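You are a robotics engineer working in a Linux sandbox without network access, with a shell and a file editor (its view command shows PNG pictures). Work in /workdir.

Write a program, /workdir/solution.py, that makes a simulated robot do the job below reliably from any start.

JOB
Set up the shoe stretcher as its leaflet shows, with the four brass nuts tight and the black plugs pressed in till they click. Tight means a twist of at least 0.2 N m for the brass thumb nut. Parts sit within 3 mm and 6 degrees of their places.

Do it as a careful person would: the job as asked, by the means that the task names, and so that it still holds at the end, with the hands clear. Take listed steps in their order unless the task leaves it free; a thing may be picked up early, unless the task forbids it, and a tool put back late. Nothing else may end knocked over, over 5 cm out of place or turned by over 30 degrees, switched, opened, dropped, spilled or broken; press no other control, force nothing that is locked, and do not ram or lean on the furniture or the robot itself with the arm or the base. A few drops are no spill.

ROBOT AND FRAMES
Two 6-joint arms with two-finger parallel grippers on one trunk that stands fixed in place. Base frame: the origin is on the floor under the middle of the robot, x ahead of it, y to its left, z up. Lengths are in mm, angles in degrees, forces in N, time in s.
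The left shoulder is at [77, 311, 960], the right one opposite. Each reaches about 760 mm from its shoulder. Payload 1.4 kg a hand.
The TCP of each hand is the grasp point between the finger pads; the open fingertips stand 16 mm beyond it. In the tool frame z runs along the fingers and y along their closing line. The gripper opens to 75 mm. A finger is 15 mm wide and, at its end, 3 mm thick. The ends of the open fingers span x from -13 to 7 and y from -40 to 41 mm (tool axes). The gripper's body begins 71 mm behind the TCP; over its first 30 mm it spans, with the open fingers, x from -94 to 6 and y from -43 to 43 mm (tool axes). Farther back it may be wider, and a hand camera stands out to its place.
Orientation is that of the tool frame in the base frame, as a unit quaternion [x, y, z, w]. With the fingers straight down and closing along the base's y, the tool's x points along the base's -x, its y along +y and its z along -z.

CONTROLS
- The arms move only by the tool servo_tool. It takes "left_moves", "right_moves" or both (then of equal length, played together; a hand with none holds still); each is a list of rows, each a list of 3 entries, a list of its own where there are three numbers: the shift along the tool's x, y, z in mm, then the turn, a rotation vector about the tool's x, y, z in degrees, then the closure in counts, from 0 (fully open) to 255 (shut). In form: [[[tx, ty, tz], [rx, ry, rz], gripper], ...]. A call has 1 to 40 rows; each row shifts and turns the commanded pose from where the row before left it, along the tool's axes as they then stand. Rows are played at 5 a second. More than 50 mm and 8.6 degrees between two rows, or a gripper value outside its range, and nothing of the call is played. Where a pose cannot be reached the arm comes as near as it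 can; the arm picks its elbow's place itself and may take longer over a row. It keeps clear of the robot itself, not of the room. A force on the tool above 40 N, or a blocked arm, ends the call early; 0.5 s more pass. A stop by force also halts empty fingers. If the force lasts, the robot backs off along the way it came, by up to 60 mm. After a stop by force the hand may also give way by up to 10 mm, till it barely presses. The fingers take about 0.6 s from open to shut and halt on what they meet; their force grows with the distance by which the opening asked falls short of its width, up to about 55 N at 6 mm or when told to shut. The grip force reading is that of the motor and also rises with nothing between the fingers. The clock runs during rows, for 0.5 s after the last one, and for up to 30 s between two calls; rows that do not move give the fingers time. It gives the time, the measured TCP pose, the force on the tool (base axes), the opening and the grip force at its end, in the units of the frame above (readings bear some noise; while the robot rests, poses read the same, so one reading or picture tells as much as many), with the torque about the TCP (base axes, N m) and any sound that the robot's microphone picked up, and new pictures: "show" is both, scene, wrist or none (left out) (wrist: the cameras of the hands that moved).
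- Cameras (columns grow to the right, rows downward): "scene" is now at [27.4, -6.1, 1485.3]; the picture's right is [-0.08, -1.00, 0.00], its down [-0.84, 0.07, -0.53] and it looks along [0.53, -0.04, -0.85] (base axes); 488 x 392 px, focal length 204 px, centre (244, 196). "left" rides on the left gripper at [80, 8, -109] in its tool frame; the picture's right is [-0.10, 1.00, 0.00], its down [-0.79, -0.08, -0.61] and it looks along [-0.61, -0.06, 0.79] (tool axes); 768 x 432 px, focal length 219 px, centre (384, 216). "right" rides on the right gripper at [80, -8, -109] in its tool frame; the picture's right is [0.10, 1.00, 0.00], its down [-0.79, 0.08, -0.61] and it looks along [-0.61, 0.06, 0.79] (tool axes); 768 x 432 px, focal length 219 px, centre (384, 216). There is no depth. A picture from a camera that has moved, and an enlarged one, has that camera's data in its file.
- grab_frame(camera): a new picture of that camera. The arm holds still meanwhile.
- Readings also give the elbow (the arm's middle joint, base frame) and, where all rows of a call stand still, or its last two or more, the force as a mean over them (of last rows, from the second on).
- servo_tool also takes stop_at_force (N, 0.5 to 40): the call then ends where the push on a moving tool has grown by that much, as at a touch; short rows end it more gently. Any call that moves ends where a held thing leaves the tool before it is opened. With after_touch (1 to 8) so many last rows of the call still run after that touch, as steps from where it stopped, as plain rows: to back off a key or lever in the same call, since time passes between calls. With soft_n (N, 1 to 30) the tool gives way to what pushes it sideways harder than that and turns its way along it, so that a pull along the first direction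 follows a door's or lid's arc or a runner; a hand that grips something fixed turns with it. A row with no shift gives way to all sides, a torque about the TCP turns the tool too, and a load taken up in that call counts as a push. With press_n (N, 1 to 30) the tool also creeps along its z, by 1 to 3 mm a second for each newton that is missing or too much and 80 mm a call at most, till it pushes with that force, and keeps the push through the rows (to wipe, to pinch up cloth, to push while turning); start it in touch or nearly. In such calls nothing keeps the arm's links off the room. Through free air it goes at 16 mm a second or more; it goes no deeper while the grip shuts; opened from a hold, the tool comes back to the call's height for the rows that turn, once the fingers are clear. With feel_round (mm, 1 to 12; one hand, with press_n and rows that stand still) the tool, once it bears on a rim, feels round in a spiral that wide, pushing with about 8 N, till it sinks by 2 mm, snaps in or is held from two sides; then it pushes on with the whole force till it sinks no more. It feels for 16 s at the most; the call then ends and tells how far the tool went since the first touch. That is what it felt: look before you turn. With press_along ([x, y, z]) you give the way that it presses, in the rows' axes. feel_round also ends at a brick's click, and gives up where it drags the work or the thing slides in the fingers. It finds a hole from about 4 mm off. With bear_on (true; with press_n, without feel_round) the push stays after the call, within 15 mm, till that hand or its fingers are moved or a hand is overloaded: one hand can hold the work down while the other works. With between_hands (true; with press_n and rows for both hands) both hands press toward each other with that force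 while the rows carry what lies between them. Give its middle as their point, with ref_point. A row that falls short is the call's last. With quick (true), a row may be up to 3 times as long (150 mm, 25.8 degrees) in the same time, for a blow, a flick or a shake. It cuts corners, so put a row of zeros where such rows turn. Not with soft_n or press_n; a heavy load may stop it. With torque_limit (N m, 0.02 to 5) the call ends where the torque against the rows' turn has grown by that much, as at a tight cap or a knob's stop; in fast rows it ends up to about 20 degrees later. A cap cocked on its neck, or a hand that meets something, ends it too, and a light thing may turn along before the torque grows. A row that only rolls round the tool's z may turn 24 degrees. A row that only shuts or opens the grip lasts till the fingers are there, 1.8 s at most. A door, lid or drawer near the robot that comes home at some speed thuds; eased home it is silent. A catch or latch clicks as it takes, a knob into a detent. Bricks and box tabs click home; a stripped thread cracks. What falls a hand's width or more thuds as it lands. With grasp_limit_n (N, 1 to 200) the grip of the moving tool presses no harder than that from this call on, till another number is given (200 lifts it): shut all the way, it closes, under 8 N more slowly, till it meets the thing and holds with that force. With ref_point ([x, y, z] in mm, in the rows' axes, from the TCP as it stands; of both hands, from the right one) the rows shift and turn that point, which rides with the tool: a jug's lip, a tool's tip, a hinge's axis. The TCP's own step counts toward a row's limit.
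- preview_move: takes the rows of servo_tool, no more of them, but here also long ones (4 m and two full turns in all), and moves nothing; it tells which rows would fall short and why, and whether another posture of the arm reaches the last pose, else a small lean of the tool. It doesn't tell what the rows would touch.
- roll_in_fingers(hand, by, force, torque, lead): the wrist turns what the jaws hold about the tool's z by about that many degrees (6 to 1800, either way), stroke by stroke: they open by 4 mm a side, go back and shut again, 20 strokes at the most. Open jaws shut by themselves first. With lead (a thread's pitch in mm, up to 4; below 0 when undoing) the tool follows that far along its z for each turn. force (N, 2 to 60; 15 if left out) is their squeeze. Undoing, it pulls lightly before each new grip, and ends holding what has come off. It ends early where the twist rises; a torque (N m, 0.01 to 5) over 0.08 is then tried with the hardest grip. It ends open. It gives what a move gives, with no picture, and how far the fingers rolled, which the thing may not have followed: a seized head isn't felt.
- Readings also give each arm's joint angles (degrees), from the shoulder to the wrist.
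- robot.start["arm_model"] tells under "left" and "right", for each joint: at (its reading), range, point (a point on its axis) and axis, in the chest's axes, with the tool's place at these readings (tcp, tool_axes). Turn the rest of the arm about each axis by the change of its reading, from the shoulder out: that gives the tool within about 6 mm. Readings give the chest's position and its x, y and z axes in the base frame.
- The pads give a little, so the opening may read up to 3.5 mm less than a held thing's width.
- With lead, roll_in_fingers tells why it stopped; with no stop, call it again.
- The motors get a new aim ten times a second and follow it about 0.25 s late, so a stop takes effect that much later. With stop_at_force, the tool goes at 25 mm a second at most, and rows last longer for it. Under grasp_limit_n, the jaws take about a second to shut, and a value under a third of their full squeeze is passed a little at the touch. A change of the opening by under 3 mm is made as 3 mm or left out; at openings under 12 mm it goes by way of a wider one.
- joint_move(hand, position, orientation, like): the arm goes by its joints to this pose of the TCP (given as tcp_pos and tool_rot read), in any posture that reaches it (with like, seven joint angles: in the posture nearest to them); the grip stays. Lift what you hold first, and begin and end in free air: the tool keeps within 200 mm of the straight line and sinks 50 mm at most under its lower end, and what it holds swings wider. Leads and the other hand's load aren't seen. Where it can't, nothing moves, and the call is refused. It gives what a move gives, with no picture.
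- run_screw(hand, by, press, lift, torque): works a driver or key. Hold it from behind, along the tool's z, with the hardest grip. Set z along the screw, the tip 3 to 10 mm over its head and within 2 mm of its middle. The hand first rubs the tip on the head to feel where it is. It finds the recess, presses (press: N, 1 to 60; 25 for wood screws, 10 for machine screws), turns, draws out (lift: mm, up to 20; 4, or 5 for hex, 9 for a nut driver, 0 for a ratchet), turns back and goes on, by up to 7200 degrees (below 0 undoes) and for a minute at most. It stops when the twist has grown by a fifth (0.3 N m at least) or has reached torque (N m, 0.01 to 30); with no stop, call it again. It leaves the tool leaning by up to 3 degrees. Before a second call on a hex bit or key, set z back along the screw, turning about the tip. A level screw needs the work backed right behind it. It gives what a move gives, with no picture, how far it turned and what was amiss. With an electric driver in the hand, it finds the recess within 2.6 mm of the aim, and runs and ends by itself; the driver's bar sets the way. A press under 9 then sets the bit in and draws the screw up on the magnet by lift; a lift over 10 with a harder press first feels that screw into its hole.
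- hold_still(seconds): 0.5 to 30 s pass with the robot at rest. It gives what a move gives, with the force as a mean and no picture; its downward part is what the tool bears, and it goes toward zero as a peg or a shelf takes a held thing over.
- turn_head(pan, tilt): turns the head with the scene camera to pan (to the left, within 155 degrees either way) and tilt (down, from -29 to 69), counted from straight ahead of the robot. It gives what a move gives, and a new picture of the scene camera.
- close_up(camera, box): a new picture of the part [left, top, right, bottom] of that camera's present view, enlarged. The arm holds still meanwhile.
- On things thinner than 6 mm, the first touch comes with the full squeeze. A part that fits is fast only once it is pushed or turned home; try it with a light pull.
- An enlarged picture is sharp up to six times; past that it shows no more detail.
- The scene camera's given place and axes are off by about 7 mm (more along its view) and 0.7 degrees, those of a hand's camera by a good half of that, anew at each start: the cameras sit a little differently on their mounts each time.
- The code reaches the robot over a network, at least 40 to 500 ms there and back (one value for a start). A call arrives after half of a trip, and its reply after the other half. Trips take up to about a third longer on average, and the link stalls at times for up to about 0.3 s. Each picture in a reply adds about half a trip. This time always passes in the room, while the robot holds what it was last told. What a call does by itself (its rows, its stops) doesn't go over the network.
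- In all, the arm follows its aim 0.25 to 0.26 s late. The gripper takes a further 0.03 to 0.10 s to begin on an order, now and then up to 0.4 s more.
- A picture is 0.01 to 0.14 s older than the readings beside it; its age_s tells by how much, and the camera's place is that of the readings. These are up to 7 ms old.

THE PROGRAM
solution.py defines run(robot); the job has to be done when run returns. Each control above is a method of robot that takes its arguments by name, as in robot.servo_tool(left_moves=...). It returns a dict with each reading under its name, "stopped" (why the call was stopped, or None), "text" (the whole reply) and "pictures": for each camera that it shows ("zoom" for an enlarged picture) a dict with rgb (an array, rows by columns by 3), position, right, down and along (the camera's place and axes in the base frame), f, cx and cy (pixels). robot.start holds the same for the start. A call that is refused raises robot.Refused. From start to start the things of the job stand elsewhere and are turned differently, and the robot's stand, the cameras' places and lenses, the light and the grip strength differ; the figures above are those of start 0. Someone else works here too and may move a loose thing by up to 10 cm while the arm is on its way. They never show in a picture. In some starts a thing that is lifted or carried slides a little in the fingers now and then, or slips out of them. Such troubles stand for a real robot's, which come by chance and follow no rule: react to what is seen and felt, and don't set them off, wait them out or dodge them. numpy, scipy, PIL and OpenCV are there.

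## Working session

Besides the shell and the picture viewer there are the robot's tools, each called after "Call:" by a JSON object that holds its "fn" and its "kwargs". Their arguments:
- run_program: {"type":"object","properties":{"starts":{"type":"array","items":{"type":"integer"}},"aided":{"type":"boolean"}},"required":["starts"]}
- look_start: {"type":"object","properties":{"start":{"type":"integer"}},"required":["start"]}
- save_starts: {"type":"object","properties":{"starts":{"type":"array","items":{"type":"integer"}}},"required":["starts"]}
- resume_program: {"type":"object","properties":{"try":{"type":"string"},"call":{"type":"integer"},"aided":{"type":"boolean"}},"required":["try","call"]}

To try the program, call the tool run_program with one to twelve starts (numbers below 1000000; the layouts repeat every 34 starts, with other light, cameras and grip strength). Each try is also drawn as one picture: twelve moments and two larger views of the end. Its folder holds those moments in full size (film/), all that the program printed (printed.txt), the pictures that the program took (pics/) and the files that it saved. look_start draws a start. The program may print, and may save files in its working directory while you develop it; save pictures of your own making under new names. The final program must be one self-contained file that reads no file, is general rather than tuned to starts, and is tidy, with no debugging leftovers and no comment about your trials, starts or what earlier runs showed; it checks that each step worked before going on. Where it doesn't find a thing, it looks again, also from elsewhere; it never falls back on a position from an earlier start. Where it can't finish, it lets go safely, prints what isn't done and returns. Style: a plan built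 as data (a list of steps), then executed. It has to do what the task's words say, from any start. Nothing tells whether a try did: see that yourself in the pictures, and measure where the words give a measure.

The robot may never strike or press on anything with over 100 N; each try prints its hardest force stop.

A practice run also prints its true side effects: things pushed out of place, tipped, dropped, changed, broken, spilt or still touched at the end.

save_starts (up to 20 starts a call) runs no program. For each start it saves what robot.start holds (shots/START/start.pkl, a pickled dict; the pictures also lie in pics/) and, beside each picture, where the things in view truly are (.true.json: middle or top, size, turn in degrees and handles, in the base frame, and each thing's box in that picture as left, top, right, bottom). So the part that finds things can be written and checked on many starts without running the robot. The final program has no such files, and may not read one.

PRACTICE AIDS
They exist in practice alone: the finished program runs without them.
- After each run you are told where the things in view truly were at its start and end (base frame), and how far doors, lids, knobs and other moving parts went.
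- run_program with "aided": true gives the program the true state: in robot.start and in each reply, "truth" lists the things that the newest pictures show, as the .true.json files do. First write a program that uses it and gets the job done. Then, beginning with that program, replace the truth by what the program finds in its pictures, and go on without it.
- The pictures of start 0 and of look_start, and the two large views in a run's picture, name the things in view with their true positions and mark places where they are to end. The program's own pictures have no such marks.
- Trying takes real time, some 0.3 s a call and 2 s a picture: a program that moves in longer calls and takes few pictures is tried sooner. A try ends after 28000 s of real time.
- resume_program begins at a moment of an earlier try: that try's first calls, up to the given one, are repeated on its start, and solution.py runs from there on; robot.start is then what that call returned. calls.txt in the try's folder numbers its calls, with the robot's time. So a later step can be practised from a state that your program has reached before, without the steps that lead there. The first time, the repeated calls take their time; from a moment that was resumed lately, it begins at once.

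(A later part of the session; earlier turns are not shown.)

```bash
cd /workdir; cat src/f_room.py src/z_plan.py
```

```text
# ---------------------------------------------------------------- the room

AREA = (-400, -620), (460, 640)
# The part of the table in which things are looked for, in the robot's base frame.
SEARCHED = box((175, 830), (-540, 580), (740,))
# The slab that the robot's trunk stands on, in the robot's base frame.
SLAB_FRONT, SLAB_TOP = 162., 858.
SLAB = Shape([Solid(box((-200, SLAB_FRONT + 2), (-430, 430), (797, SLAB_TOP + 2)), step=100)])


def find_slab(view, camera, robot):
    """Corrects the robot's pose in the world by the slab's front edge, where that stands out against the table."""
    xs, ys = np.arange(-24, 24.5, .5), np.arange(-420, 421, 20.)
    points = at(inv(camera) @ robot, box(SLAB_FRONT + xs, ys, (SLAB_TOP,))).reshape(len(xs), len(ys), 3)
    light = np.log(view.sample(view.pixels(points)).sum(-1) + 20)
    steps = light[2:] - light[:-2]
    clear = steps.max(0) > .35
    if clear.mean() < .5:
        return robot @ shift(6)
    slope, offset = stats.theilslopes(xs[1:-1][steps.argmax(0)][clear], ys[clear], method="joint")[:2]
    return robot @ shift(offset) @ turn("z", -np.degrees(slope))


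def table_plan(view, camera):
    return Plan(view, camera, *AREA, TABLE, [(SLAB, inv(view.given) @ shift(24))])


def survey_table(plan, known):
    """Where the table is, and how tall the unknown things on it can be at most."""
    smooth = cv2.GaussianBlur(np.log(plan.rgb + 8), (0, 0), .6)
    rough = cv2.morphologyEx(smooth, cv2.MORPH_GRADIENT, disc(2)).max(-1)
    plain = plan.valid & (rough < .035 + 2 * np.percentile(rough[plan.valid], 25)) & (plan.colourless > .5)
    own = np.max([polygon(plain.shape, plan.cells(at(pose, solid.points)))
                  for shape, pose in known for solid in shape.solids], 0)
    own = cv2.dilate(own, disc(10)) > 0
    labels = ndimage.label(cv2.morphologyEx(np.uint8(plain | own), cv2.MORPH_OPEN, disc(12)) > own)[0]
    touches = np.bincount(labels[cv2.dilate(np.uint8(own), disc(4)) > 0], minlength=labels.max() + 1)
    touches[0] = 0
    table = polygon(plain.shape, np.argwhere((touches > .12 * touches.sum())[labels]))
    bare = ndimage.binary_dilation((touches > 10)[labels], iterations=15, mask=plain | own)
    strange = 1 - cv2.dilate(np.uint8(bare | own), disc(2))
    standing = cv2.morphologyEx(strange * plan.valid, cv2.MORPH_OPEN, disc(4)) & cv2.erode(table, disc(10))
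    heights, eye = np.full(plain.shape, TABLE, np.float32), ((plan.eye[:2] - plan.low) / CELL)[::-1]
    for z in np.arange(TABLE + 6, 250, 6):
        heights[standing > 0] = z
        k = (plan.eye[2] - TABLE) / (plan.eye[2] - z)
        standing &= cv2.warpAffine(strange, np.c_[k * np.eye(2), (1 - k) * eye], plain.shape[::-1],
                                   flags=cv2.INTER_NEAREST | cv2.WARP_INVERSE_MAP, borderValue=1)
    return table > 0, heights


class Relief:
    """The heights of everything on the table, widened by each of several margins."""

    MARGINS = np.array([0, 1, 2, 3, 4, 6, 8, 11, 15])

    def __init__(self, clutter, things):
        self.heights = cv2.resize(np.int16(10 * clutter), None, fx=CELL, fy=CELL, interpolation=cv2.INTER_NEAREST)
        for shape, pose in things:
            for solid in shape.solids:
                points = at(pose, solid.points)
                cells = points[:, :2] - AREA[0]
                low = np.clip(cells.min(0) - 1, 0, self.heights.shape).astype(int)
                patch = self.heights[low[0]:int(max(cells[:, 0].max(), 0)) + 2, low[1]:int(max(cells[:, 1].max(), 0)) + 2]
                if patch.size:
                    np.maximum(patch, int(10 * points[:, 2].max()), out=patch, where=polygon(patch.shape, cells - low) > 0)
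        layer, layers = self.heights, []
        for margin in range(self.MARGINS[-1] + 1):
            layers += [layer] * (margin in self.MARGINS)
            layer = cv2.dilate(layer, cv2.getStructuringElement((cv2.MORPH_CROSS, cv2.MORPH_RECT)[margin % 2], (3, 3)))
        self.layers = np.stack(layers, -1).reshape(-1, len(layers))

    def cells(self, points):
        i, j = np.moveaxis(np.clip(points[..., :2] - AREA[0] + .5, 0, np.subtract(self.heights.shape, 1)).astype(int), -1, 0)
        return i * self.heights.shape[1] + j

    def room(self, points, need, slack):
        """How many margins each set of points keeps, passing above things by need plus slack times the margin."""
        cells, spare = self.cells(points), 10 * (points[..., 2] - need)
        slack = 10 * np.broadcast_to(slack, spare.shape)
        close = np.nonzero(self.layers[cells, -1] + slack * self.MARGINS[-1] > spare)
        kept = np.full(spare.shape, len(self.MARGINS))
        kept[close] = (self.layers[cells[close]] + slack[close][:, None] * self.MARGINS <= spare[close][:, None]).sum(1)
        return kept.min(-1)


FINGER = np.vstack([np.vstack([piece, Solid(piece, step=step).samples]) for piece, step in zip(finger(1, 0), (5, 12, 16))])
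FINGER = FINGER[np.unique(np.round(FINGER / 2.5), axis=0, return_index=True)[1]]
FINGER = FINGER[FINGER[:, 2] > -57]


def finger_points(gaps):
    return np.concatenate([(FINGER + np.multiply.outer(gaps, (0, .5, 0))[..., None, :]) * (1, side, 1) for side in (1, -1)], -2)


def hand_points(arm):
    """Points on the palm, the camera and the wrist, in the tool's frame."""
    camera = arm.calibration.mount @ shift(z=-11)
    return np.vstack([box(np.linspace(-94, 6.5, 8), np.linspace(-42, 42, 7), (-56,)),
                      box((-94, 6.5), np.linspace(-42, 42, 7), (-86,)),
                      at(camera, box(*[(-13, 0, 13)] * 3)), np.linspace((10, 0, -114), camera[:3, 3] - (15, 0, 0), 6),
                      lathe([(30, -110), (30, -140)], -44, n=8), ball(42, (-44, 0, -166))])


def body_points(arm, frames):
    """Points on the hand without its fingers, and on the forearm."""
    return np.concatenate([at(frames[6], hand_points(arm)), at(frames[3], box((-90, -55), (-32, 0, 32), (35, 75, 115))),
                           at(frames[2], lathe([(42, z) for z in (130, 190, 245, 275)], -ELBOW_OFFSET, n=8))], -2)


def body_room(arm, relief, frames):
    """How many margins the hand keeps without its fingers; the posts are thin enough to need a test of their own."""
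    tops = at(inv(frames[6]), [pin for pin in PINS if pin[2] == POST_TOP])
    palm = (np.abs(tops - PALM.mean(0)) - np.ptp(PALM, axis=0) / 2 - (4, 4, 2)).max(-1).min(-1)
    return np.minimum(relief.room(body_points(arm, frames), 3, 1), np.searchsorted(Relief.MARGINS, palm))


def own_room(arm, q, gap):
    """How many margins the hand keeps from the slab and the shoulder by the readings alone, which the robot goes by."""
    frames = links(arm.sign, q)
    x, _, z = np.moveaxis(np.concatenate([body_points(arm, frames), at(frames[6], finger_points(gap))], -2), -1, 0)
    hand = at(inv(frames[0]) @ frames[6], hand_points(arm))
    shoulder = np.maximum(np.hypot(hand[..., 0], hand[..., 1]) - 62, hand[..., 2] - 70).min(-1)
    return np.searchsorted(Relief.MARGINS, np.minimum(np.maximum(x - SLAB_FRONT, z - SLAB_TOP).min(-1), shoulder) - 1)


def zone(place, radius):
    """A round patch of the table, as high as the tallest part, to be kept clear of."""
    return Shape([Solid(lathe([(radius, TABLE), (radius, TABLE + 36)]), step=100)]), shift(*place[:2])


class Room:
    """What is known of the table and the things on it; robot is the pose of the robot's base frame, plan the newest overview.

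    Bare is where the table has ever been seen free of unknown things; upset are the kinds of part that may have fallen."""

    def __init__(self, robot, arms, plan):
        self.robot, self.arms, self.plan = robot, arms, plan
        self.table = self.clutter = None
        self.bare = np.zeros(plan.valid.shape, bool)
        self.parts, self.lost, self.denied, self.upset = [], [], [], set()

    def bounds(self):
        corners = at(self.robot, SEARCHED)[:, :2]
        return np.maximum(corners.min(0), (-360, -520)), np.minimum(corners.max(0), (440, 520))

    def loose(self, kind):
        return [part for part in self.parts if part.kind == kind and not part.fitted]

    def fitted(self, kind, seat):
        return min((part for part in self.parts if part.kind == kind and part.fitted),
                   key=lambda part: np.linalg.norm(part.pose[:3, 3] - seat[:3, 3]))

    def lose(self, part):
        """Forgets where a part is, and keeps the hands over the place where it may be."""
        self.parts.remove(part)
        self.denied.append(part.middle())
        self.lost.append(part.middle())
        self.upset.add(part.kind)

    def things(self, *without):
        return [(PLATE, np.eye(4)), (FITTINGS, np.eye(4))] + [(part.shape, part.pose) for part in self.parts if part not in without]

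    def survey(self):
        self.table, self.clutter = survey_table(self.plan, self.things())
        self.bare |= self.table & (self.clutter <= TABLE)

    def cells(self, points):
        return tuple(np.moveaxis(np.clip((points[..., :2] - AREA[0]) / CELL, 0, np.subtract(self.bare.shape, 1)).astype(int), -1, 0))

    def newcomers(self):
        """The places of unknown things that stand where the table was bare, the largest first."""
        labels, count = ndimage.label(ndimage.binary_opening(self.bare & (self.clutter > TABLE), disc(6)))
        spots = sorted((np.argwhere(labels == label + 1) for label in range(count)), key=len, reverse=True)
        return [AREA[0] + CELL * cells.mean(0) for cells in spots[:3]]

    def relief(self, *without, more=()):
        return Relief(self.clutter, [*self.things(*without), *more, *(zone(place, 150) for place in self.lost), (SLAB, self.robot)])

    def support(self, *without):
        """A test of whether a newly found part lies clear of the known ones and has something to rest on."""
        def test(part):
            points = at(part.pose, np.vstack([SURFACES[part.kind], part.shape.centre]))
            over = points[:, 2] - relief.heights.ravel()[relief.cells(points)] / 10
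            return (over[-1] > 0 and over.min() < 5 and (self.bare[self.cells(part.middle())] or not part.tumbled())
                    and not any(part.overlaps(other) for other in self.parts if other not in without))

        relief = Relief(np.full(self.plan.valid.shape, TABLE), self.things(*without))
        return test

    def inside(self, points):
        """How far points lie inside the table's edge."""
        depth = ndimage.distance_transform_edt(self.table) - ndimage.distance_transform_edt(~self.table)
        return CELL * depth[self.cells(points)]

    def free_spots(self, relief, radius, count=30):
        """Places on the table with this much space round them, the most spacious first."""
        free = self.table & (relief.heights[::int(CELL), ::int(CELL)] <= 10 * TABLE)
        space, spots = CELL * ndimage.distance_transform_edt(free), []
        x, y = np.meshgrid(*(np.arange(a, b, CELL) for a, b in zip(*AREA)), indexing="ij")
        shoulders = [arm.shoulder() for arm in self.arms]
        space *= np.min([np.hypot(x - sx, y - sy) for sx, sy, _ in shoulders], 0) < 560
        while len(spots) < count and space.max() > radius:
            k = np.unravel_index(space.argmax(), space.shape)
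            spots.append((x[k], y[k]))
            space[np.hypot(x - x[k], y - y[k]) < 45] = 0
        return spots

    def stops(self, relief, kind):
        """Poses in which a part could be laid down."""
        spots = self.free_spots(relief, 14 + min(SHAPES[kind].radius, 34), 8 if kind == "nut" else 30)
        stops = np.array([resting(kind, x, y, yaw) for x, y in spots
                          for yaw in range(0, 360, 360 if kind == "nut" else 20)]).reshape(-1, 4, 4)
        return stops[relief.room(at(stops, SURFACES[kind]), -.5, 0) >= 7]


# ---------------------------------------------------------------- the job

Step = namedtuple("Step", "title action arguments")
BOTH = (("left", 1), ("right", -1))


def both(action, kind, x, y, z, title):
    """The same step for the left and the right stretcher."""
    return [Step(f"{title} ({side} stretcher)", action, (kind.format(side), shift(x, sign * y, z))) for side, sign in BOTH]


def in_turn(*lists):
    return [step for steps in zip(*lists) for step in steps]


BLOCKS = [*both("slide_on", "instep block", INSTEP_POST, STRETCHER, 26, "fit the instep block"),
          *both("slide_on", "heel block", HEEL_POST, STRETCHER, 12, "fit the heel block")]
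PLAN = [
    Step("find the plate and the parts", "survey", ()),
    *(Step(f"calibrate the {side} hand", "calibrate", (side,)) for side, _ in BOTH),
    Step("look for hidden parts", "scan_front", ()),
    *both("slide_on", "heel riser", HEEL_POST, STRETCHER, 0, "fit the heel riser"),
    *both("slide_on", "wedge", INSTEP_POST, STRETCHER, 0, "fit the spreader wedge"),
    *both("slide_on", "{} inner toe", *INNER_PIN, 0, "fit the inner toe half"),
    *both("slide_on", "{} outer toe", *OUTER_PIN, 0, "fit the outer toe half"),
    *(step for half, x, y in (("inner", 64.2, 39.7), ("outer", 56.3, 95)) for step in in_turn(
        both("plug_in", "plug", x, y, 26, f"stand a plug in the {half} toe half"),
        both("press_home", "plug", x, y, 26, f"press the {half} plug till it clicks"))),
    Step("move the nuts that the blocks would shut in", "make_room", ("nut", [step.arguments for step in BLOCKS])),
    *BLOCKS,
    *(step for post, x in (("instep", INSTEP_POST), ("heel", HEEL_POST)) for step in in_turn(
        both("slide_on", "nut", x, STRETCHER, 53.5, f"slip a nut over the {post} post"),
        both("tighten", "nut", x, STRETCHER, 46, f"tighten the {post} nut"))),
]


class Job(Hands):
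    """Carries out steps, and gets the hands free again when one goes wrong."""

    ATTEMPTS = 12

    def do(self, step):
        for _ in range(self.ATTEMPTS):
            try:
                self.aim = None
                getattr(self, step.action)(*step.arguments)
                return True
            except (Trouble, self.link.robot.Refused) as trouble:
                print(f"{step.title}: {trouble}")
                note("TROUBLE", step.title, trouble)
                self.recover()
        return False

    def recover(self):
        """Notes the pose that has failed, lays down what is held and opens the fingers."""
        for _ in range(3):
            hold = self.hold
            if hold and hold.arm.gap < .5 * hold.width:
                hold.part.pose, self.hold, self.aim = hold.pose(), None, None
                self.room.lose(hold.part)
            if self.aim:
                (arm, tool), self.aim = self.aim, None
                arm.shunned.append(tool)
            if self.hold:
                try:
                    self.set_down()
                    self.aim = None
                except (Trouble, self.link.robot.Refused) as trouble:
                    print(f"laying down the {hold.part.kind}: {trouble}")
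        for arm in self.arms:
            if arm.grip == 255 and not self.hold:
                arm.set_grip(arm.gap + 12)

    def withdraw(self):
        for arm in self.arms:
            try:
                self.park(arm)
            except (Trouble, self.link.robot.Refused) as trouble:
                print(f"parking the {arm.name} arm: {trouble}")


def run(robot):
    job, steps = Job(robot), list(PLAN)
    while steps and job.do(steps[0]):
        steps.pop(0)
    job.withdraw()
    print("Not done: " + "; ".join(step.title for step in steps) if steps else "The shoe stretcher is set up.")
```

```bash
cd /workdir; cat src/h_job.py
```

```text
# ---------------------------------------------------------------- looking

NOTHING = np.zeros((0, 3))
# Places of the hand over the plate (x, outward, z, inward heading, tilt) from which it is calibrated.
CALIBRATION_VIEWS = ((-120, 90, 170, 20, 15), (-40, 100, 130, 45, 25), (-60, 60, 130, 100, 15), (0, 160, 110, 80, 35),
                     (0, 90, 120, 0, 35), (-90, 40, 110, -40, 20), (-130, 70, 110, 0, -10), (-60, 120, 110, 0, 45))


def note(*words):
    pass


def widths_for(doubt):
    deviation = np.sqrt(doubt[:3, :3].trace() + 4 * doubt[3:, 3:].trace())
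    return [width for width in (40, 28, 20, 14, 9, 6, 3) if width < 2.5 * deviation + 3] + [1.5, 1]


class Eyes:
    """Keeps the knowledge of the room and the arms' calibration up to date."""

    def __init__(self, robot):
        self.link = Link(robot)
        self.arms = list(self.link.arms.values())
        for arm in self.arms:
            arm.white = white_of(robot.start["pictures"][arm.name]["rgb"])
        self.room = self.head = None

    def travel(self, arm, q, held=NOTHING, without=None, rest=2):
        """Takes the arm to joint angles q round everything known, with the other arm out of the way."""
        for other in self.arms:
            if other is not arm:
                self.park(other)
        if not within(q, 0):
            raise Trouble("the place is out of reach")
        if np.abs(q - arm.q).max() > 25:
            arm.bias, arm.misses = np.zeros(3), 0
        for _ in range(3):
            stopped = arm.send(arm.lead(plan_way(arm, self.room.relief(without), q, max(arm.gap, 1.), held)), rest=rest)
            if stopped:
                raise Trouble(stopped)
            miss = untwist(inv(links(arm.sign, q)[6]) @ arm.measured)
            if np.linalg.norm(miss[:3]) < 12 and np.linalg.norm(miss[3:]) < 2.5:
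                return
            note("travel missed", miss)
            arm.relax()
        raise Trouble("the arm did not get to its place")

    def park(self, arm):
        if np.abs(arm.q - PARKED).max() > 6:
            way = plan_way(arm, self.room.relief(), PARKED, max(arm.gap, 1.), NOTHING) if self.room else arm.swing_path(arm.q, PARKED)
            arm.send(arm.lead(way))

    def overview(self):
        for arm in self.arms:
            self.park(arm)
        self.link.call("turn_head", pan=2, tilt=60)
        return View(self.link.overview(SEARCHED))

    def survey(self):
        view = self.overview()
        plate = find_plate(view)
        if plate is None:
            raise Trouble("the base plate was not found")
        self.head, plate = inv(plate), view.given @ plate
        robot = inv(shift(*plate[:2, 3], 757) @ turn("z", heading(plate)))
        for arm in self.arms:
            arm.calibration.base = robot
        self.room = Room(find_slab(view, self.head, robot), self.arms, table_plan(view, self.head))
        self.take_in(find_parts(view, self.head, ways_to_lie(SHAPES), *self.room.bounds()))
        self.room.survey()

    def missing(self):
        return [kind for kind in SHAPES if sum(part.kind == kind for part in self.room.parts) < STOCK[kind]]

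    def take_in(self, found, least=SURE, most=99):
        """Adds newly found parts as far as the kit has them.

        Places where something new has turned up are trusted, and those where a part was looked for in vain are doubted."""
        def merit(part):
            return (part.merit + .3 * any(np.linalg.norm(place - part.middle()[:2]) < 25 for place in newcomers)
                    - .55 * sum(np.linalg.norm((place - part.middle())[:2]) < 12 for place in self.room.denied))

        newcomers = self.room.newcomers() if self.room.upset else []
        supported, count = self.room.support(), len(self.room.parts)
        for part in sorted(found, key=merit, reverse=True):
            if merit(part) > least and part.kind in self.missing() and supported(part) and len(self.room.parts) < count + most:
                self.room.parts.append(part)

    def cover(self, arm, without=None):
        """What may stand in the way of the hand camera's view."""
        world = inv(arm.camera())
        return [(hand_shape(arm.gap + 1), inv(arm.calibration.camera())), (SLAB, world @ self.room.robot @ shift(3)),
                *((part.shape, world @ part.pose) for part in self.room.parts if part is not without)]

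    def see_plate(self, arm, view):
        calibration, guess = arm.calibration, inv(arm.camera())
        doubt = carried(calibration.camera_doubt(arm.q, arm.play), guess)
        fit = track(view, PLATE, guess, doubt, self.cover(arm), widths_for(doubt))
        note("plate", fit.share, fit.holes, fit.length, untwist(inv(arm.tool()) @ inv(calibration.camera() @ fit.pose)))
        if fit.share > .5 and fit.length > 150:
            calibration.learn(arm.q, arm.play, fit)
            return True
        return False

    def calibrate(self, side):
        arm = self.link.arms[side]
        calibration, good = arm.calibration, 0
        arm.set_grip(75)
        for x, y, z, yaw, tilt in CALIBRATION_VIEWS:
            poses = shift(x - np.arange(0, 200, 20.), -arm.sign * y, z) @ hand_pose(arm.sign * yaw, tilt)
            q = calibration.joints(poses)
            q = q[within(q, 8)]
            q = q[hand_room(arm, self.room.relief(), q, 75., NOTHING) == len(Relief.MARGINS)]
            if len(q):
                self.travel(arm, q[0], rest=4)
                view = arm.look()
                good += self.see_plate(arm, view)
                tool = inv(calibration.camera())
                doubt = carried(calibration.doubt[18:24, 18:24], tool) + spread(.3, .3, .3, .1, .1, .1)
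                fit = track(view, fingers_shape(arm.gap), tool, doubt, [(Shape([Solid(PALM)]), tool)], (8, 5, 3, 1.5, 1))
                if fit.share > .5:
                    calibration.learn_fingers(fit)
        if good < 4:
            raise Trouble(f"the {arm.name} hand's camera could not be calibrated")

    def close_look(self, arm, part, margin):
        return arm.look(at(part.pose, part.shape.centre) + box((-1, 1), (-1, 1), (-.6, .6)) * (.75 * part.shape.radius + margin))

    def see_loose(self, arm, part, least=.78):
        """Refines a loose part's pose, and which way up it lies; tells whether the part is there."""
        view, camera, cover = self.close_look(arm, part, 16), arm.camera(), self.cover(arm, part)
        flat, fit = settle(view, camera, part.kind, part.pose @ inv(part.tip), cover, (12, 8, 5, 3, 1.5, 1, 1), part.tip)
        (*place, yaw), level = spot(part.kind, flat), shift(z=rise(part.kind, flat))
        choices, rivals = [(flat, fit, part.tip)], []
        if part.kind == "plug" and fit.share > .1 and (fit.share < .9 or part.ambiguous):
            rivals = list(product(map(tipped, (0, 30, 68, 90)), range(0, 360, 30)))
        elif part.kind in self.room.upset:
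            rivals = [(tip, yaw) for tip in (np.eye(4), *LIES[part.kind].tips) if tip[2, 2] * part.tip[2, 2] < -.9]
        for tip, yaw in rivals:
            guess = level @ resting(part.kind, *place, yaw)
            choices.append((*settle(view, camera, part.kind, guess, cover, (7, 4, 2.5, 1.5, 1), tip), tip))
        merits = [fit.share - lean(tip) / 2000 + .08 * (part.kind != "plug") * fit.length / part.shape.radius for _, fit, tip in choices]
        flat, fit, tip = choices[np.argmax(merits)]
        note("rival", np.array(merits[:2]) * 100)
        if rivals and part.kind == "plug":
            part.ambiguous = any(merit > max(merits) - .08 and (a @ b)[:3, 2] @ (flat @ tip)[:3, 2] < .5
                                 for merit, (a, _, b) in zip(merits, choices))
        note("loose", part.kind, fit.share, fit.holes, fit.length / part.shape.radius, float(lean(tip)), np.subtract(spot(part.kind, flat), spot(part.kind, part.pose @ inv(part.tip))))
        seen = fit.share + .15 * (fit.holes > .8) > least and fit.length > 2 * part.shape.radius
        if seen:
            part.pose, part.tip = flat @ tip, tip
        return seen

    def see_held(self, arm, part, grasp):
        """The tool's pose in the frame of the part that it holds, or None."""
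        part.pose = arm.tool() @ inv(grasp)
        view, mount, fits = self.close_look(arm, part, 10), arm.calibration.camera(), []
        for deviations in ((1.5, .7, 1.5, 1.5, 2.5, 2), (6, 1, 6, 3, 12, 6)):
            doubt = carried(spread(*deviations), inv(grasp))
            fits.append(track(view, part.shape, inv(grasp @ mount), doubt, self.cover(arm, part)[:1], widths_for(doubt / 9)))
            note("held", part.kind, fits[-1].share, fits[-1].holes, untwist(inv(grasp) @ inv(mount @ fits[-1].pose)))
        fit = fits[0] if fits[0].share > fits[1].share - .06 else fits[1]
        # The polished wedge mirrors what is round it, which hides much of its outline.
        return inv(mount @ fit.pose) if fit.share > (.25 if part.kind == "wedge" else .55) else None

    def see_fitted(self, arm, part):
        """How far a part sits above where it was put; looks from elsewhere before it gives the part up."""
        doubt = spread(.5, .5, 3, 1, 1, .01) if part.kind in ("plug", "nut") else spread(1.2, 1.2, 3, 2, 2, 2)
        for again in (False, True):
            arm = again and self.look_over(part.middle()) or arm
            view = self.close_look(arm, part, 16)
            for height in (1.5, 9, 17, 27, 35, 47):
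                fit = track(view, part.shape, inv(arm.camera()) @ shift(z=height) @ part.pose, doubt, self.cover(arm, part),
                            (6, 4, 2.5, 1.5, 1))
                off = untwist(inv(part.pose) @ arm.camera() @ fit.pose)
                note("fitted", part.kind, fit.share, fit.holes, fit.length, off)
                if fit.share > (.45 if height < 2 else .65) and np.linalg.norm(off[:2]) < 5:
                    return off[2] - 1.5
        self.room.lose(part)
        raise Trouble(f"the {part.kind} is not on its seat")

    def look_over(self, point):
        """Brings a hand's camera high over a point, to a new place each time; gives the arm, or None if none gets there."""
        hands = hand_pose(np.arange(0, 360, 30.)[:, None], np.arange(-25, 56, 10.)).reshape(-1, 4, 4)
        relief, choices = self.room.relief(), []
        for arm, (spot_seen, added) in product(self.arms, (((0, -90, 220), 0), ((0, -150, 235), 2.5))):
            tools = shift(*(point - at(hands @ arm.calibration.mount, [spot_seen])[:, 0]).T) @ hands
            eyes = (tools @ arm.calibration.mount)[:, :3, 3]
            robot = inv(self.room.robot)
            hidden = [SLAB.solids[0].hides(eye, at(robot, [point]), 20.)[0] for eye in at(robot, eyes)]
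            cost = assess(arm, relief, tools, 58., 0)[0] + 8 * (1 - unit(eyes - point)[:, 2]) + 5. * np.array(hidden)
            choices.append((cost.min() + added + (np.abs(arm.q - PARKED).max() < 6) / 2, arm, tools[cost.argmin()]))
        cost, arm, tool = min(choices, key=lambda choice: choice[0])
        if not np.isfinite(cost):
            return None
        arm.shunned.append(tool)
        self.travel(arm, arm.calibration.joints(tool), rest=3)
        return arm

    def find_round(self, arm, point, kinds, *without):
        """The parts that a hand's camera finds round a point, on the table or on other things."""
        view = arm.look(point + box((-140, 140), (-140, 140), (0,)))
        return find_parts(view, arm.camera(), ways_to_lie(kinds, self.room.upset), point[:2] - 125, point[:2] + 125, self.cover(arm)[:2],
                          [part for part in self.room.parts if part not in without], self.room.support(*without))

    def find_again(self, part, fallen=False):
        """Looks for a part from high over the place where it was; tells whether it has moved."""
        place, tip = part.middle(), part.tip
        arm = self.look_over(place)
        if fallen or not (arm and self.see_loose(arm, part)):
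            found = self.find_round(arm, place, [part.kind], part) if arm else []
            note("round", [(round(float(x.merit), 2), round(float(lean(x.tip))), x.middle() - place) for x in found[:3]])
            if found:
                best = max(found, key=lambda other: other.merit - np.linalg.norm(other.middle() - place) / 400)
                part.pose, part.tip, part.ambiguous = best.pose, best.tip, best.ambiguous
            if not found or not self.see_loose(arm, part, .6):
                self.room.lose(part)
                raise Trouble(f"the {part.kind} is not where it was")
        return np.linalg.norm(part.middle() - place) > 10 or lean(inv(tip) @ part.tip) > 1

    def scan(self, places):
        """Looks for missing parts round these places with the hands' cameras."""
        found = []
        for x, y in places:
            point, kinds = np.array([x, y, TABLE]), [kind for kind in self.missing() if kind in NEEDED]
            arm = kinds and self.look_over(point)
            if arm:
                found += self.find_round(arm, point, kinds)
                self.take_in(found)
        self.room.survey()
        return found

    def scan_front(self):
        """Scans along the robot's front, where the head's camera does not see."""
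        return self.scan(at(self.room.robot, box((200,), (0, -190, 190, -380, 380), (0,)))[:, :2])

    def search(self, kind):
        """Looks everywhere for missing parts; doubtful finds of this kind count only when there is no other."""
        view = self.overview()
        places = [place[:2] for place in self.room.lost]
        self.room.plan, self.room.lost = table_plan(view, self.head), []
        self.room.survey()
        found = find_parts(view, self.head, ways_to_lie(self.missing()), *self.room.bounds(), known=self.room.parts)
        self.take_in(found)
        self.room.survey()
        note("newcomers", *self.room.newcomers(), "lost", *places)
        found += self.scan(self.room.newcomers() + places) + self.scan_front() + self.scan(box((-80, 70), (-70, 70), (0,))[:, :2])
        self.take_in([part for part in found if part.kind == kind], SURE if self.room.loose(kind) else .85, 1)
        self.room.survey()
        if not self.room.loose(kind):
            self.room.denied = []
            raise Trouble(f"no {kind} was found")
```

```bash
cd /workdir; sed -n 1,260p src/i_hands.py
```

```text
# ---------------------------------------------------------------- handling

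# Readings of the twist on a nut (N m), which include up to 0.2 of the joints' friction: the aim, and the least.
FIRM, TIGHT = .58, .46
# The cost of a grasp above which it pays to move other parts out of its way.
AWKWARD = 19.


class Hold:
    """A part in a hand; grasp is the tool's pose in the part's frame."""

    def __init__(self, arm, part, grasp):
        self.arm, self.part, self.grasp, self.width = arm, part, grasp, arm.gap + 1
        self.taken = resting(part.kind, 0, 0, 0) @ grasp

    def pose(self):
        return self.arm.tool() @ inv(self.grasp)

    def laying_grasp(self):
        """The grasp to lay the part down with: the hand leans as when it took it, if the part will then settle flat."""
        pose = self.taken @ inv(self.grasp)
        if lean(pose @ inv(RESTING[self.part.kind])) > (10 if self.part.kind == "plug" else 25):
            return self.grasp
        sunk = max(TABLE - at(pose, self.part.shape.points)[:, 2].min(), 0)
        return inv(resting(self.part.kind, *spot(self.part.kind, pose))) @ shift(z=sunk) @ self.taken


class Hands(Eyes):
    """Picks parts up, sets them down and fits them; aim is the arm and tool pose being worked toward."""

    hold = aim = None

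    def move(self, arm, tool, step=8., rest=2):
        stopped = arm.line(shift(*-arm.bias) @ tool, step, rest=rest)
        if stopped:
            raise Trouble(stopped)

    def sink(self, arm, tool, height, tolerance):
        """Comes straight down to a pose from this height, again until the miss (along, across the fingers, up) is small."""
        across = turn("z", heading(tool @ turn("z", 90)) - 90)[:3, :3]
        for tries in range(8):
            if tries or arm.tool()[2, 3] < tool[2, 3] + height - 6:
                self.move(arm, shift(z=height) @ tool, 12, 1)
            self.move(arm, tool, 6, 3)
            miss = arm.tool()[:3, 3] - tool[:3, 3]
            note("sink", miss @ across, arm.bias)
            if 0 < miss[2] < 3.5 and arm.force[2] > 10:
                miss[2] = 0
            if tries and miss[2] > 3.5 and arm.force[2] > 7:
                raise Trouble("the fingers have come down on something")
            arm.correct(miss)
            if (np.abs(miss @ across) < np.multiply(tolerance, 1 + tries / 10)).all():
                return
        raise Trouble("the hand did not get to its place")

    def best_tool(self, arm, part, pose, grasp, width, seated=False):
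        return [x[0, 0] for x in best_spin(arm, self.room.relief(part), part.kind, pose[None], grasp[None], width, seated)]

    def choose(self, kind, seat):
        """The loose part of this kind that is easiest to bring to the seat."""
        if self.room.lost or not self.room.loose(kind):
            self.search(kind)
        parts = self.room.loose(kind)
        if len(parts) == 1:
            return parts[0]
        return min(parts, key=lambda part: Route(self.room, self.room.relief(part), part, seat).cost
                   + np.linalg.norm(part.middle() - seat[:3, 3]) / 200)

    def approach(self, part, goal):
        """Brings a hand over the part and looks at it there; gives the route that it is to take, or a drag."""
        looked = None
        for looks in range(9):
            reluctance = [0 if looked in (None, arm) else 2.5 * looks for arm in self.arms]
            move = best_move(self.room, self.room.relief(part), part, goal, reluctance)
            note("route", part.kind, move.arm.name, move.cost, getattr(move, "way", None), getattr(move, "firm", None))
            if move.cost > AWKWARD and goal.ndim == 2 and looks < 5 and self.clear_round(part, goal, move.cost):
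                looked = None
            elif not np.isfinite(move.cost):
                if not self.find_again(part) and looks:
                    raise Trouble(f"no way to grip the {part.kind} was found")
            elif looked is move.arm:
                self.aim = move.arm, move.tool
                return move
            else:
                looked = move.arm if self.inspect(part, move) else None
        raise Trouble(f"no hand settled on the {part.kind}")

    def inspect(self, part, move):
        """Looks at a part with the hand that is to take it; tells whether that has settled where it lies."""
        arm, tool = self.aim = move.arm, move.tool
        arm.set_grip(max(move.gap, 25))
        heights = np.arange(HOVER + 90 * ramp(-tool[2, 0], .3, .82), 19, -10)
        back = unit((arm.shoulder() - part.middle()) * (1, 1, 0)) * 30 * ramp(arm.calibration.joints(tool)[2], 65, 35)
        q = arm.calibration.joints(shift(*back[:2], heights) @ tool)
        self.travel(arm, q[(hand_room(arm, self.room.relief(), q, arm.gap, NOTHING) > 0).argmax()], rest=3)
        if not self.see_loose(arm, part):
            return not self.find_again(part)
        if part.ambiguous:
            self.find_again(part)
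            part.ambiguous = False
            return False
        return True

    def clear_round(self, part, seat, cost):
        """Moves one of the loose parts that keep the hands from a part; tells whether there was one."""
        others = in_the_way(self.room, part, seat, cost)
        note("in the way", [other.kind for other in others])
        if others:
            other = min(others, key=lambda other: grip_costs(self.room, self.room.relief(other), other).min())
            self.move_aside(other, [zone(part.middle(), 190)])
        return bool(others)

    def move_aside(self, part, more):
        """Lays a loose part in a place that leaves room for these things (shape, pose)."""
        stops = self.room.stops(self.room.relief(part, more=more), part.kind)
        for _ in range(6 if len(stops) else 0):
            move = self.approach(part, stops)
            if not isinstance(move, Drag):
                self.pick(part, move)
                return self.set_down(move.stops, move.rest)
            self.drag(part, move)
        raise Trouble(f"the {part.kind} could not be moved aside")

    def drag(self, part, drag):
        arm, tool = drag.arm, drag.tool
        arm.set_grip(0, rest=5)
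        self.travel(arm, arm.calibration.joints(shift(z=25) @ tool), rest=1)
        self.sink(arm, shift(z=7) @ tool, 18, (1.6, 1.6, 2.5))
        self.move(arm, shift(z=-2) @ tool, 4)
        start = arm.tool()
        note("drag from", start[:3, 3] - tool[:3, 3], arm.force)
        steps = np.linspace(0, 1, int(np.linalg.norm(drag.way) / 4))[:, None]
        path = arm.calibration.joints(shift(*(steps * drag.way).T) @ start)
        points = at(start, (0, 0, 16)) + steps * drag.way
        stopped = arm.send(arm.lead(path) + [arm.yielding(q, point, 3.5 * DOWN + 1.5 * unit(drag.way)) for q, point in zip(path, points)])
        note("dragged", stopped, arm.tool()[:3, 3] - start[:3, 3], arm.force)
        part.pose, part.ambiguous = shift(*(arm.tool() - start)[:2, 3]) @ part.pose, part.kind == "plug"
        self.move(arm, shift(z=30) @ arm.tool(), 6)

    def pick(self, part, route):
        arm, tool, gap, small = route.arm, route.tool, route.gap, part.kind in ("plug", "nut")
        depth = at(part.pose, part.shape.points)[:, 2].max() - at(tool, (0, 0, 16))[2] + 9
        if abs(arm.gap - gap) > 1.5:
            arm.set_grip(gap)
        self.travel(arm, arm.calibration.joints(shift(z=max(HOVER, depth + 15)) @ tool), rest=1)
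        self.sink(arm, shift(z=depth) @ tool, 18, (3, (gap - route.width) / 4, 3))
        self.sink(arm, tool, depth, (1.8, 1.3, 1.5) if small else (4, 3, 2))
        grasp = route.grasp @ twist(untwist(inv(tool) @ arm.tool()) * (1, 0, 1, 0, 1, 0))
        if small:
            arm.set_grip(0, rest=10, grasp_limit_n=6)
            note("touched", arm.gap)
        arm.set_grip(0, rest=6, grasp_limit_n=200)
        note("gripped", arm.gap, route.width)
        if arm.gap < route.width * .6 - 2:
            self.let_go(arm, gap)
            raise Trouble(f"the {part.kind} was missed")
        self.hold, part.tip = Hold(arm, part, grasp), np.eye(4)
        self.move(arm, shift(z=25) @ arm.tool(), rest=3)

    def fetch(self, part, seat):
        """Gets a part into a hand so that it can be fitted; gives the seat as turned for that hand, and the opening there."""
        for _ in range(8):
            route = self.approach(part, seat)
            if isinstance(route, Drag):
                self.drag(part, route)
                continue
            self.pick(part, route)
            hold = self.hold
            seen = self.see_held(hold.arm, part, hold.grasp)
            if seen is not None:
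                hold.grasp = seen
                cost, tool, gap = self.best_tool(hold.arm, part, seat, seen, hold.width, True)
                note("fit cost", cost)
                if route.firm and cost < route.rest.min(initial=np.inf) + 3:
                    return shift(*seat[:3, 3]) @ turn("z", heading(tool @ inv(seen))), gap
            self.set_down(route.stops, route.rest)
        raise Trouble(f"the {part.kind} could not be held the right way")

    def make_room(self, kind, coming):
        """Moves the loose parts of a kind that the coming ones (kind, seat) would shut in."""
        if self.room.lost:
            self.search(kind)
        more = [(SHAPES[other], seat) for other, seat in coming]
        for part in self.room.loose(kind):
            now, later = (grip_costs(self.room, self.room.relief(part, more=things), part).min() for things in ((), more))
            if later > now + 3:
                self.move_aside(part, more)

    def carry(self, pose):
        hold = self.hold
        q = hold.arm.calibration.joints(pose @ hold.grasp)
        self.travel(hold.arm, q, at(inv(hold.grasp), SURFACES[hold.part.kind]), hold.part, rest=3)

    def let_go(self, arm, gap):
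        arm.set_grip(gap)
        self.hold = None
        self.move(arm, shift(z=HOVER) @ arm.tool(), 6)

    def set_down(self, stops=(), rest=0.):
        """Lays the held part on the table, at the stop from which the rest of its way is cheapest."""
        arm, part, relief = self.hold.arm, self.hold.part, self.room.relief(self.hold.part)
        if not len(stops):
            stops, rest = self.room.stops(relief, part.kind), 0.
        grasp = self.hold.laying_grasp()
        cost, tools, gaps = (x[:, 0] for x in best_spin(arm, relief, part.kind, shift(z=3) @ stops, grasp[None], self.hold.width))
        k = (cost + rest + np.linalg.norm(tools[:, :2, 3] - arm.tool()[:2, 3], axis=1) / 1000).argmin()
        note("set down", cost[k], (cost + rest)[k], np.array(spot(part.kind, stops[k])))
        if not np.isfinite(cost[k]):
            return self.tip_off()
        self.aim = arm, tools[k]
        self.carry(shift(z=HOVER) @ tools[k] @ inv(self.hold.grasp))
        self.move(arm, shift(z=-5) @ tools[k], 5)
        note("laid", untwist(inv(tools[k]) @ arm.tool()), arm.force)
        part.pose = resting(part.kind, *spot(part.kind, arm.tool() @ inv(grasp)))
        self.let_go(arm, gaps[k])

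    def tip_off(self):
        """Lets go of a part that cannot be laid flat, low over the table and leaning toward its proper side."""
        hold, arm, part, relief = self.hold, self.hold.arm, self.hold.part, self.room.relief(self.hold.part)
        costs, heights = releases(arm, part.kind, hold.grasp, hold.width)
        best = np.argsort(costs)[:40:2]
        spots = np.array([shift(x, y, TABLE) @ turn("z", np.arange(0, 360, 20.))
                          for x, y in self.room.free_spots(relief, 30, 6)]).reshape(-1, 1, 4, 4)
        poses = spots @ shift(z=heights[best]) @ leaning(part.kind, DOWNS[best])
        cost, gap = assess(arm, relief, poses @ hold.grasp, hold.width)
        cost += costs[best] + ROOM_COST[relief.room(at(poses, SURFACES[part.kind]), 0, 0)] + np.arange(len(spots))[:, None] / 36
        if not np.isfinite(cost).any():
            raise Trouble(f"there is no place to lay the {part.kind}")
        k = np.unravel_index(cost.argmin(), cost.shape)
        note("tip off", cost[k], DOWNS[best[k[1]]], heights[best[k[1]]], float(LIES[part.kind].turns[best[k[1]]]), DOWNS[best[k[1]]] @ hold.grasp[:3, :3])
        self.aim = arm, poses[k] @ hold.grasp
        self.carry(shift(z=HOVER) @ poses[k])
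        self.move(arm, shift(z=-5) @ poses[k] @ hold.grasp, 5)
        part.pose, self.hold = hold.pose(), None
        self.room.upset.add(part.kind)
        for more in (8, 20):
            arm.set_grip(hold.width + more, rest=6)
        self.move(arm, shift(z=15) @ arm.tool() @ shift(z=-45), 4)
        self.find_again(part, fallen=True)

    def push(self, arm, point, forces, rest=3):
        """Exerts these forces in turn at a point of the hand, from where it stands."""
        stopped = arm.send([arm.q + arm.yielding(arm.q, point, force) for force in forces], rest=rest)
        if stopped and "blocked" not in stopped:
            raise Trouble(stopped)

    def shake(self, pose, strength):
        """Bears down on the held part while rocking it sideways and about its upright axis."""
        arm, place = self.hold.arm, self.hold.pose()[:3, 3]
        phase = np.linspace(0, 4 * np.pi, 33)[1:]
        sideways = (3.5 + strength) * np.sin(phase)[:, None] * np.where(phase[:, None] <= 2 * np.pi, (1, 0, 0), (0, 1, 0))
        poses = shift(*place) @ turn("z", (1 + .8 * strength) * np.sin(1.5 * phase)) @ frame(pose[:3, :3], (0, 0, 0))
        path = arm.calibration.joints(poses @ self.hold.grasp)
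        leads = [arm.yielding(q, place, force + (3 + strength) * DOWN) for q, force in zip(path, sideways)]
        stopped = arm.send(arm.lead(path) + leads, rest=1)
        if stopped:
            raise Trouble(stopped)
```

```bash
cd /workdir; sed -n 260,480p src/i_hands.py
```

```text
    def look_again(self):
        """Measures anew where the hand is and how the part lies in it."""
        hold = self.hold
        self.see_plate(hold.arm, hold.arm.look())
        seen = self.see_held(hold.arm, hold.part, hold.grasp)
        if seen is None:
            raise Trouble(f"the {hold.part.kind} is not seen in the hand")
        hold.grasp = seen

    def thread_on(self, seat):
        """Lowers the held part until it has caught its first pin or hole."""
        hold, arm, top, hunt = self.hold, self.hold.arm, catches(self.hold.part.kind, seat)[0], Hunt()
        self.aim = arm, seat @ hold.grasp
        self.carry(shift(z=top + 20) @ seat)
        for tries in range(30):
            aim = shift(*hunt.aim()) @ seat
            if tries % 5 == 0:
                self.look_again()
                if not np.isfinite(assess(arm, self.room.relief(hold.part), (shift(z=8) @ seat @ hold.grasp)[None], hold.width - 4, top + 8)[0][0]):
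                    raise Trouble(f"the {hold.part.kind} has turned in the fingers")
                self.move(arm, shift(z=top + 16) @ aim @ hold.grasp, 12, 1)
            self.move(arm, shift(z=top - 5.5) @ aim @ hold.grasp, 5)
            miss = hold.pose()[:3, 3] - aim[:3, 3]
            note("peck", miss - (0, 0, top), hunt.aim(), arm.bias, untwist(inv(aim) @ hold.pose())[3:], arm.force)
            if miss[2] < top - 2.6 - ramp(np.linalg.norm(miss[:2]), 1.5, 3.5):
                return
            hunt.missed(miss[:2] + hunt.aim())
            arm.correct(miss * (1, 1, 0))
            self.move(arm, shift(*hunt.aim(), top + 16) @ seat @ hold.grasp, 12, 3 if tries % 5 == 4 else 1)
        raise Trouble(f"the {hold.part.kind} did not catch")

    def work_down(self, seat, pitched):
        """Slides a part that has caught down its pins, shaking it where it sticks; gives the height left, if it is on them."""
        def height():
            return hold.pose()[2, 3] - seat[2, 3]

        hold, stuck = self.hold, 0
        while height() > 2.6 and stuck < 4:
            before = height()
            level = max([level for level in catches(hold.part.kind, seat) if level < before + 2.2] + [3])
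            pose = pitched if level > 3 else seat
            if stuck:
                self.shake(pose, stuck)
            else:
                self.move(hold.arm, shift(z=level - 5.5) @ pose @ hold.grasp, 5)
            note("down", stuck, level, untwist(inv(seat) @ hold.pose()), hold.arm.force)
            if np.linalg.norm((hold.pose() - seat)[:2, 3]) > 5.5:
                return np.inf
            stuck = 0 if height() < level - 2.2 or height() < before - 2.5 and stuck else stuck + 1
        return height()

    def slide_on(self, kind, seat):
        """Fits a part over its pins."""
        part = self.choose(kind, seat)
        seat, gap = self.fetch(part, seat)
        arm, pitched = self.hold.arm, seat @ turn("y", -3.5 * ("toe" in kind))
        for _ in range(4):
            self.thread_on(pitched)
            if self.work_down(seat, pitched) < 4:
                part.pose, part.fitted, grasp = seat, True, self.hold.grasp
                self.let_go(arm, gap)
                height = self.see_fitted(arm, part)
                if height < 4:
                    return
                part.pose, part.fitted = shift(z=height) @ seat, False
                self.travel(arm, arm.calibration.joints(shift(z=HOVER) @ part.pose @ grasp))
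                self.sink(arm, part.pose @ grasp, HOVER, (3, 2, 2))
                arm.set_grip(0, rest=6)
                self.hold = Hold(arm, part, grasp)
            self.move(arm, shift(z=catches(kind, seat)[0] + 20 + (seat - self.hold.pose())[2, 3]) @ arm.tool())
        raise Trouble(f"the {kind} sticks on its pins")

    def touch_pose(self, point, without=None):
        """The arm and the tool's pose that best set the shut fingertips on a point."""
        tools, relief, choices = tips_on(point, range(-15, 50, 5)), self.room.relief(without), []
        for arm in self.arms:
            for cost, tool, q in zip(assess(arm, relief, tools, 0.)[0], tools, arm.calibration.joints(tools)):
                if np.isfinite(cost):
                    choices.append((cost + 3 * np.linalg.norm(arm.yielding(q, point, DOWN)[3:]), arm, tool))
        if not choices:
            raise Trouble("no hand can get there")
        return min(choices, key=lambda choice: choice[0])[1:]

    def plug_in(self, kind, seat):
        """Stands a plug in its hole."""
        part = self.choose(kind, seat)
        seat, gap = self.fetch(part, seat)
        arm = self.hold.arm
        self.link.heard.clear()
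        self.thread_on(seat)
        self.move(arm, shift(z=-1) @ seat @ self.hold.grasp, 5)
        note("in", untwist(inv(seat) @ self.hold.pose()), arm.force)
        part.pose, part.fitted = shift(z=2) @ seat, True
        self.let_go(arm, gap)
        self.see_fitted(arm, part)

    def clicked(self):
        return any("snap" in sound or "click" in sound for sound in self.link.heard)

    def press_home(self, kind, seat):
        """Presses a plug that stands in its hole until it clicks."""
        part = self.room.fitted(kind, seat)
        if self.clicked():
            return
        arm, tool = self.aim = self.touch_pose(at(part.pose, (0, 0, 13)), part)
        self.travel(arm, arm.calibration.joints(shift(z=30) @ tool), rest=3)
        self.see_plate(arm, arm.look())
        fit = track(self.close_look(arm, part, 10), part.shape, inv(arm.camera()) @ part.pose, spread(1.5, 1.5, .7, 1, 1, .01),
                    self.cover(arm, part)[:1], (4, 2.5, 1.5, 1))
        off = (arm.camera() @ fit.pose)[:3, 3] - part.pose[:3, 3]
        note("standing", fit.share, off)
        tool, top = shift(*off[:2]) @ tool, at(part.pose, (0, 0, 13))
        arm.set_grip(0, rest=5)
        self.sink(arm, shift(z=4) @ tool, 14, (1.8, 1.3, 2.5))
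        self.move(arm, shift(z=-2) @ tool, 4)
        for force in (8, 13, 17, 20, 23, 26):
            self.push(arm, top, np.outer((force - 3, force), DOWN))
            note("push", force, arm.tool()[:3, 3] - tool[:3, 3], arm.force)
            if self.clicked():
                break
        self.push(arm, top, np.outer((.6, .3, 0), max(arm.force[2], 0) * DOWN), 0)
        self.move(arm, shift(z=30) @ tool)
        if not self.clicked():
            raise Trouble("the plug did not click")
        part.pose = shift(z=-2) @ part.pose

    def longest_stroke(self, part, seat):
        """The arm and the tool's poses for the longest clockwise turn of a nut."""
        relief, choices = self.room.relief(part), []
        for arm in self.arms:
            yaws = np.degrees(np.arctan2(*(seat[:3, 3] - arm.shoulder())[1::-1])) + np.arange(120, -121, -7.5)
            for tilt in (0, 8, 14, 20, 26, 32, 38):
                hand = hand_pose(0, tilt)
                grasp = shift(-at(hand, BITE)[0], 0, 5.5 - at(hand, [(-5, 0, 16), (6.5, 0, 16)])[:, 2].min()) @ hand
                tools = seat @ turn("z", yaws) @ grasp
                cost = assess(arm, relief, tools, 27., 30)[0]
                for run, in ndimage.find_objects(ndimage.label(cost < 2)[0]):
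                    choices.append((len(cost[run]) - tilt / 4 - cost[run].sum() / 2, arm, tools[run]))
        _, arm, tools = max(choices, key=lambda choice: choice[0], default=(0, None, ()))
        if len(tools) < 7:
            raise Trouble("no hand can turn the nut")
        return arm, tools

    def turn_along(self, arm, tools, press=0., **options):
        path = arm.calibration.joints(shift(*-arm.bias) @ tools)
        return arm.send(arm.lead(path) + arm.yielding(path, tools[0, :3, 3], press * DOWN), **options)

    def grip_nut(self, arm, force):
        arm.set_grip(0, rest=6, grasp_limit_n=force)
        if not 22 < arm.gap < 29:
            raise Trouble("the nut is not between the fingers")

    def run_down(self, arm, tools):
        """One stroke on a nut, and the way back; tells whether the nut has met resistance."""
        self.grip_nut(arm, 35)
        stopped = self.turn_along(arm, tools[1:], 2., torque_limit=.25)
        resists = arm.torque[2] > .35 or bool(stopped)
        note("stroke", stopped, arm.torque[2], arm.gap)
        arm.set_grip(38, rest=3)
        reached = np.abs(wrap(heading(tools) - heading(arm.tool()))).argmin()
        stopped = self.turn_along(arm, tools[reached::-1])
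        if stopped:
            raise Trouble(stopped)
        note("back", arm.tool()[:3, 3] - tools[0, :3, 3], arm.bias)
        arm.correct(arm.tool()[:3, 3] - tools[0, :3, 3])
        return resists

    def wind_up(self, arm, tools):
        """Turns a nut on in small steps with the hardest grip; gives the highest twist that the motors read."""
        self.grip_nut(arm, 200)
        most = 0
        for tool in [tool @ twist(untwist(inv(tool) @ following) * part)
                     for tool, following in zip(tools[:6], tools[1:]) for part in (.5, 1)]:
            if self.turn_along(arm, tool[None]):
                raise Trouble("the arm stopped while tightening")
            most = max(most, arm.torque[2])
            note("wind", arm.torque[2])
            if most > FIRM:
                break
        arm.set_grip(38, rest=3)
        return most

    def tighten(self, kind, seat):
        """Screws a nut down its post until it is tight."""
        part = self.room.fitted(kind, seat)
        arm, tools = self.longest_stroke(part, seat)
        self.aim = arm, tools[0]
        note("strokes", arm.name, len(tools), lean(tools[0]))
        arm.set_grip(40)
        self.travel(arm, arm.calibration.joints(shift(z=30) @ tools[0]), rest=3)
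        self.see_plate(arm, arm.look())
        self.sink(arm, tools[0], 30, (2.5, 2.5, 2))
        for _ in range(int(4000 / (7.5 * len(tools))) + 2):
            if self.run_down(arm, tools):
                most = self.wind_up(arm, tools)
                if most > TIGHT:
                    break
                self.turn_along(arm, tools[6::-1])
        else:
            raise Trouble("the nut does not get tight")
        self.let_go(arm, 40)
        part.pose = seat
        if self.see_fitted(arm, part) > 4:
            raise Trouble("the nut is tight but not down")


class Hunt:
    """Where a pin or hole may be, given the places where a part has missed it."""

    PLACES = np.stack(np.meshgrid(*[np.arange(-5, 5.1, .5)] * 2, indexing="ij"), -1)

    def __init__(self):
        self.chance = (1 + (self.PLACES ** 2).sum(-1) / 3) ** -2.5

    def missed(self, place):
        self.chance *= 1 - .8 * ramp(np.linalg.norm(self.PLACES - place, axis=-1), 1.8, .6)

    def aim(self):
        return self.PLACES.reshape(-1, 2)[ndimage.gaussian_filter(self.chance, 2).argmax()]
```

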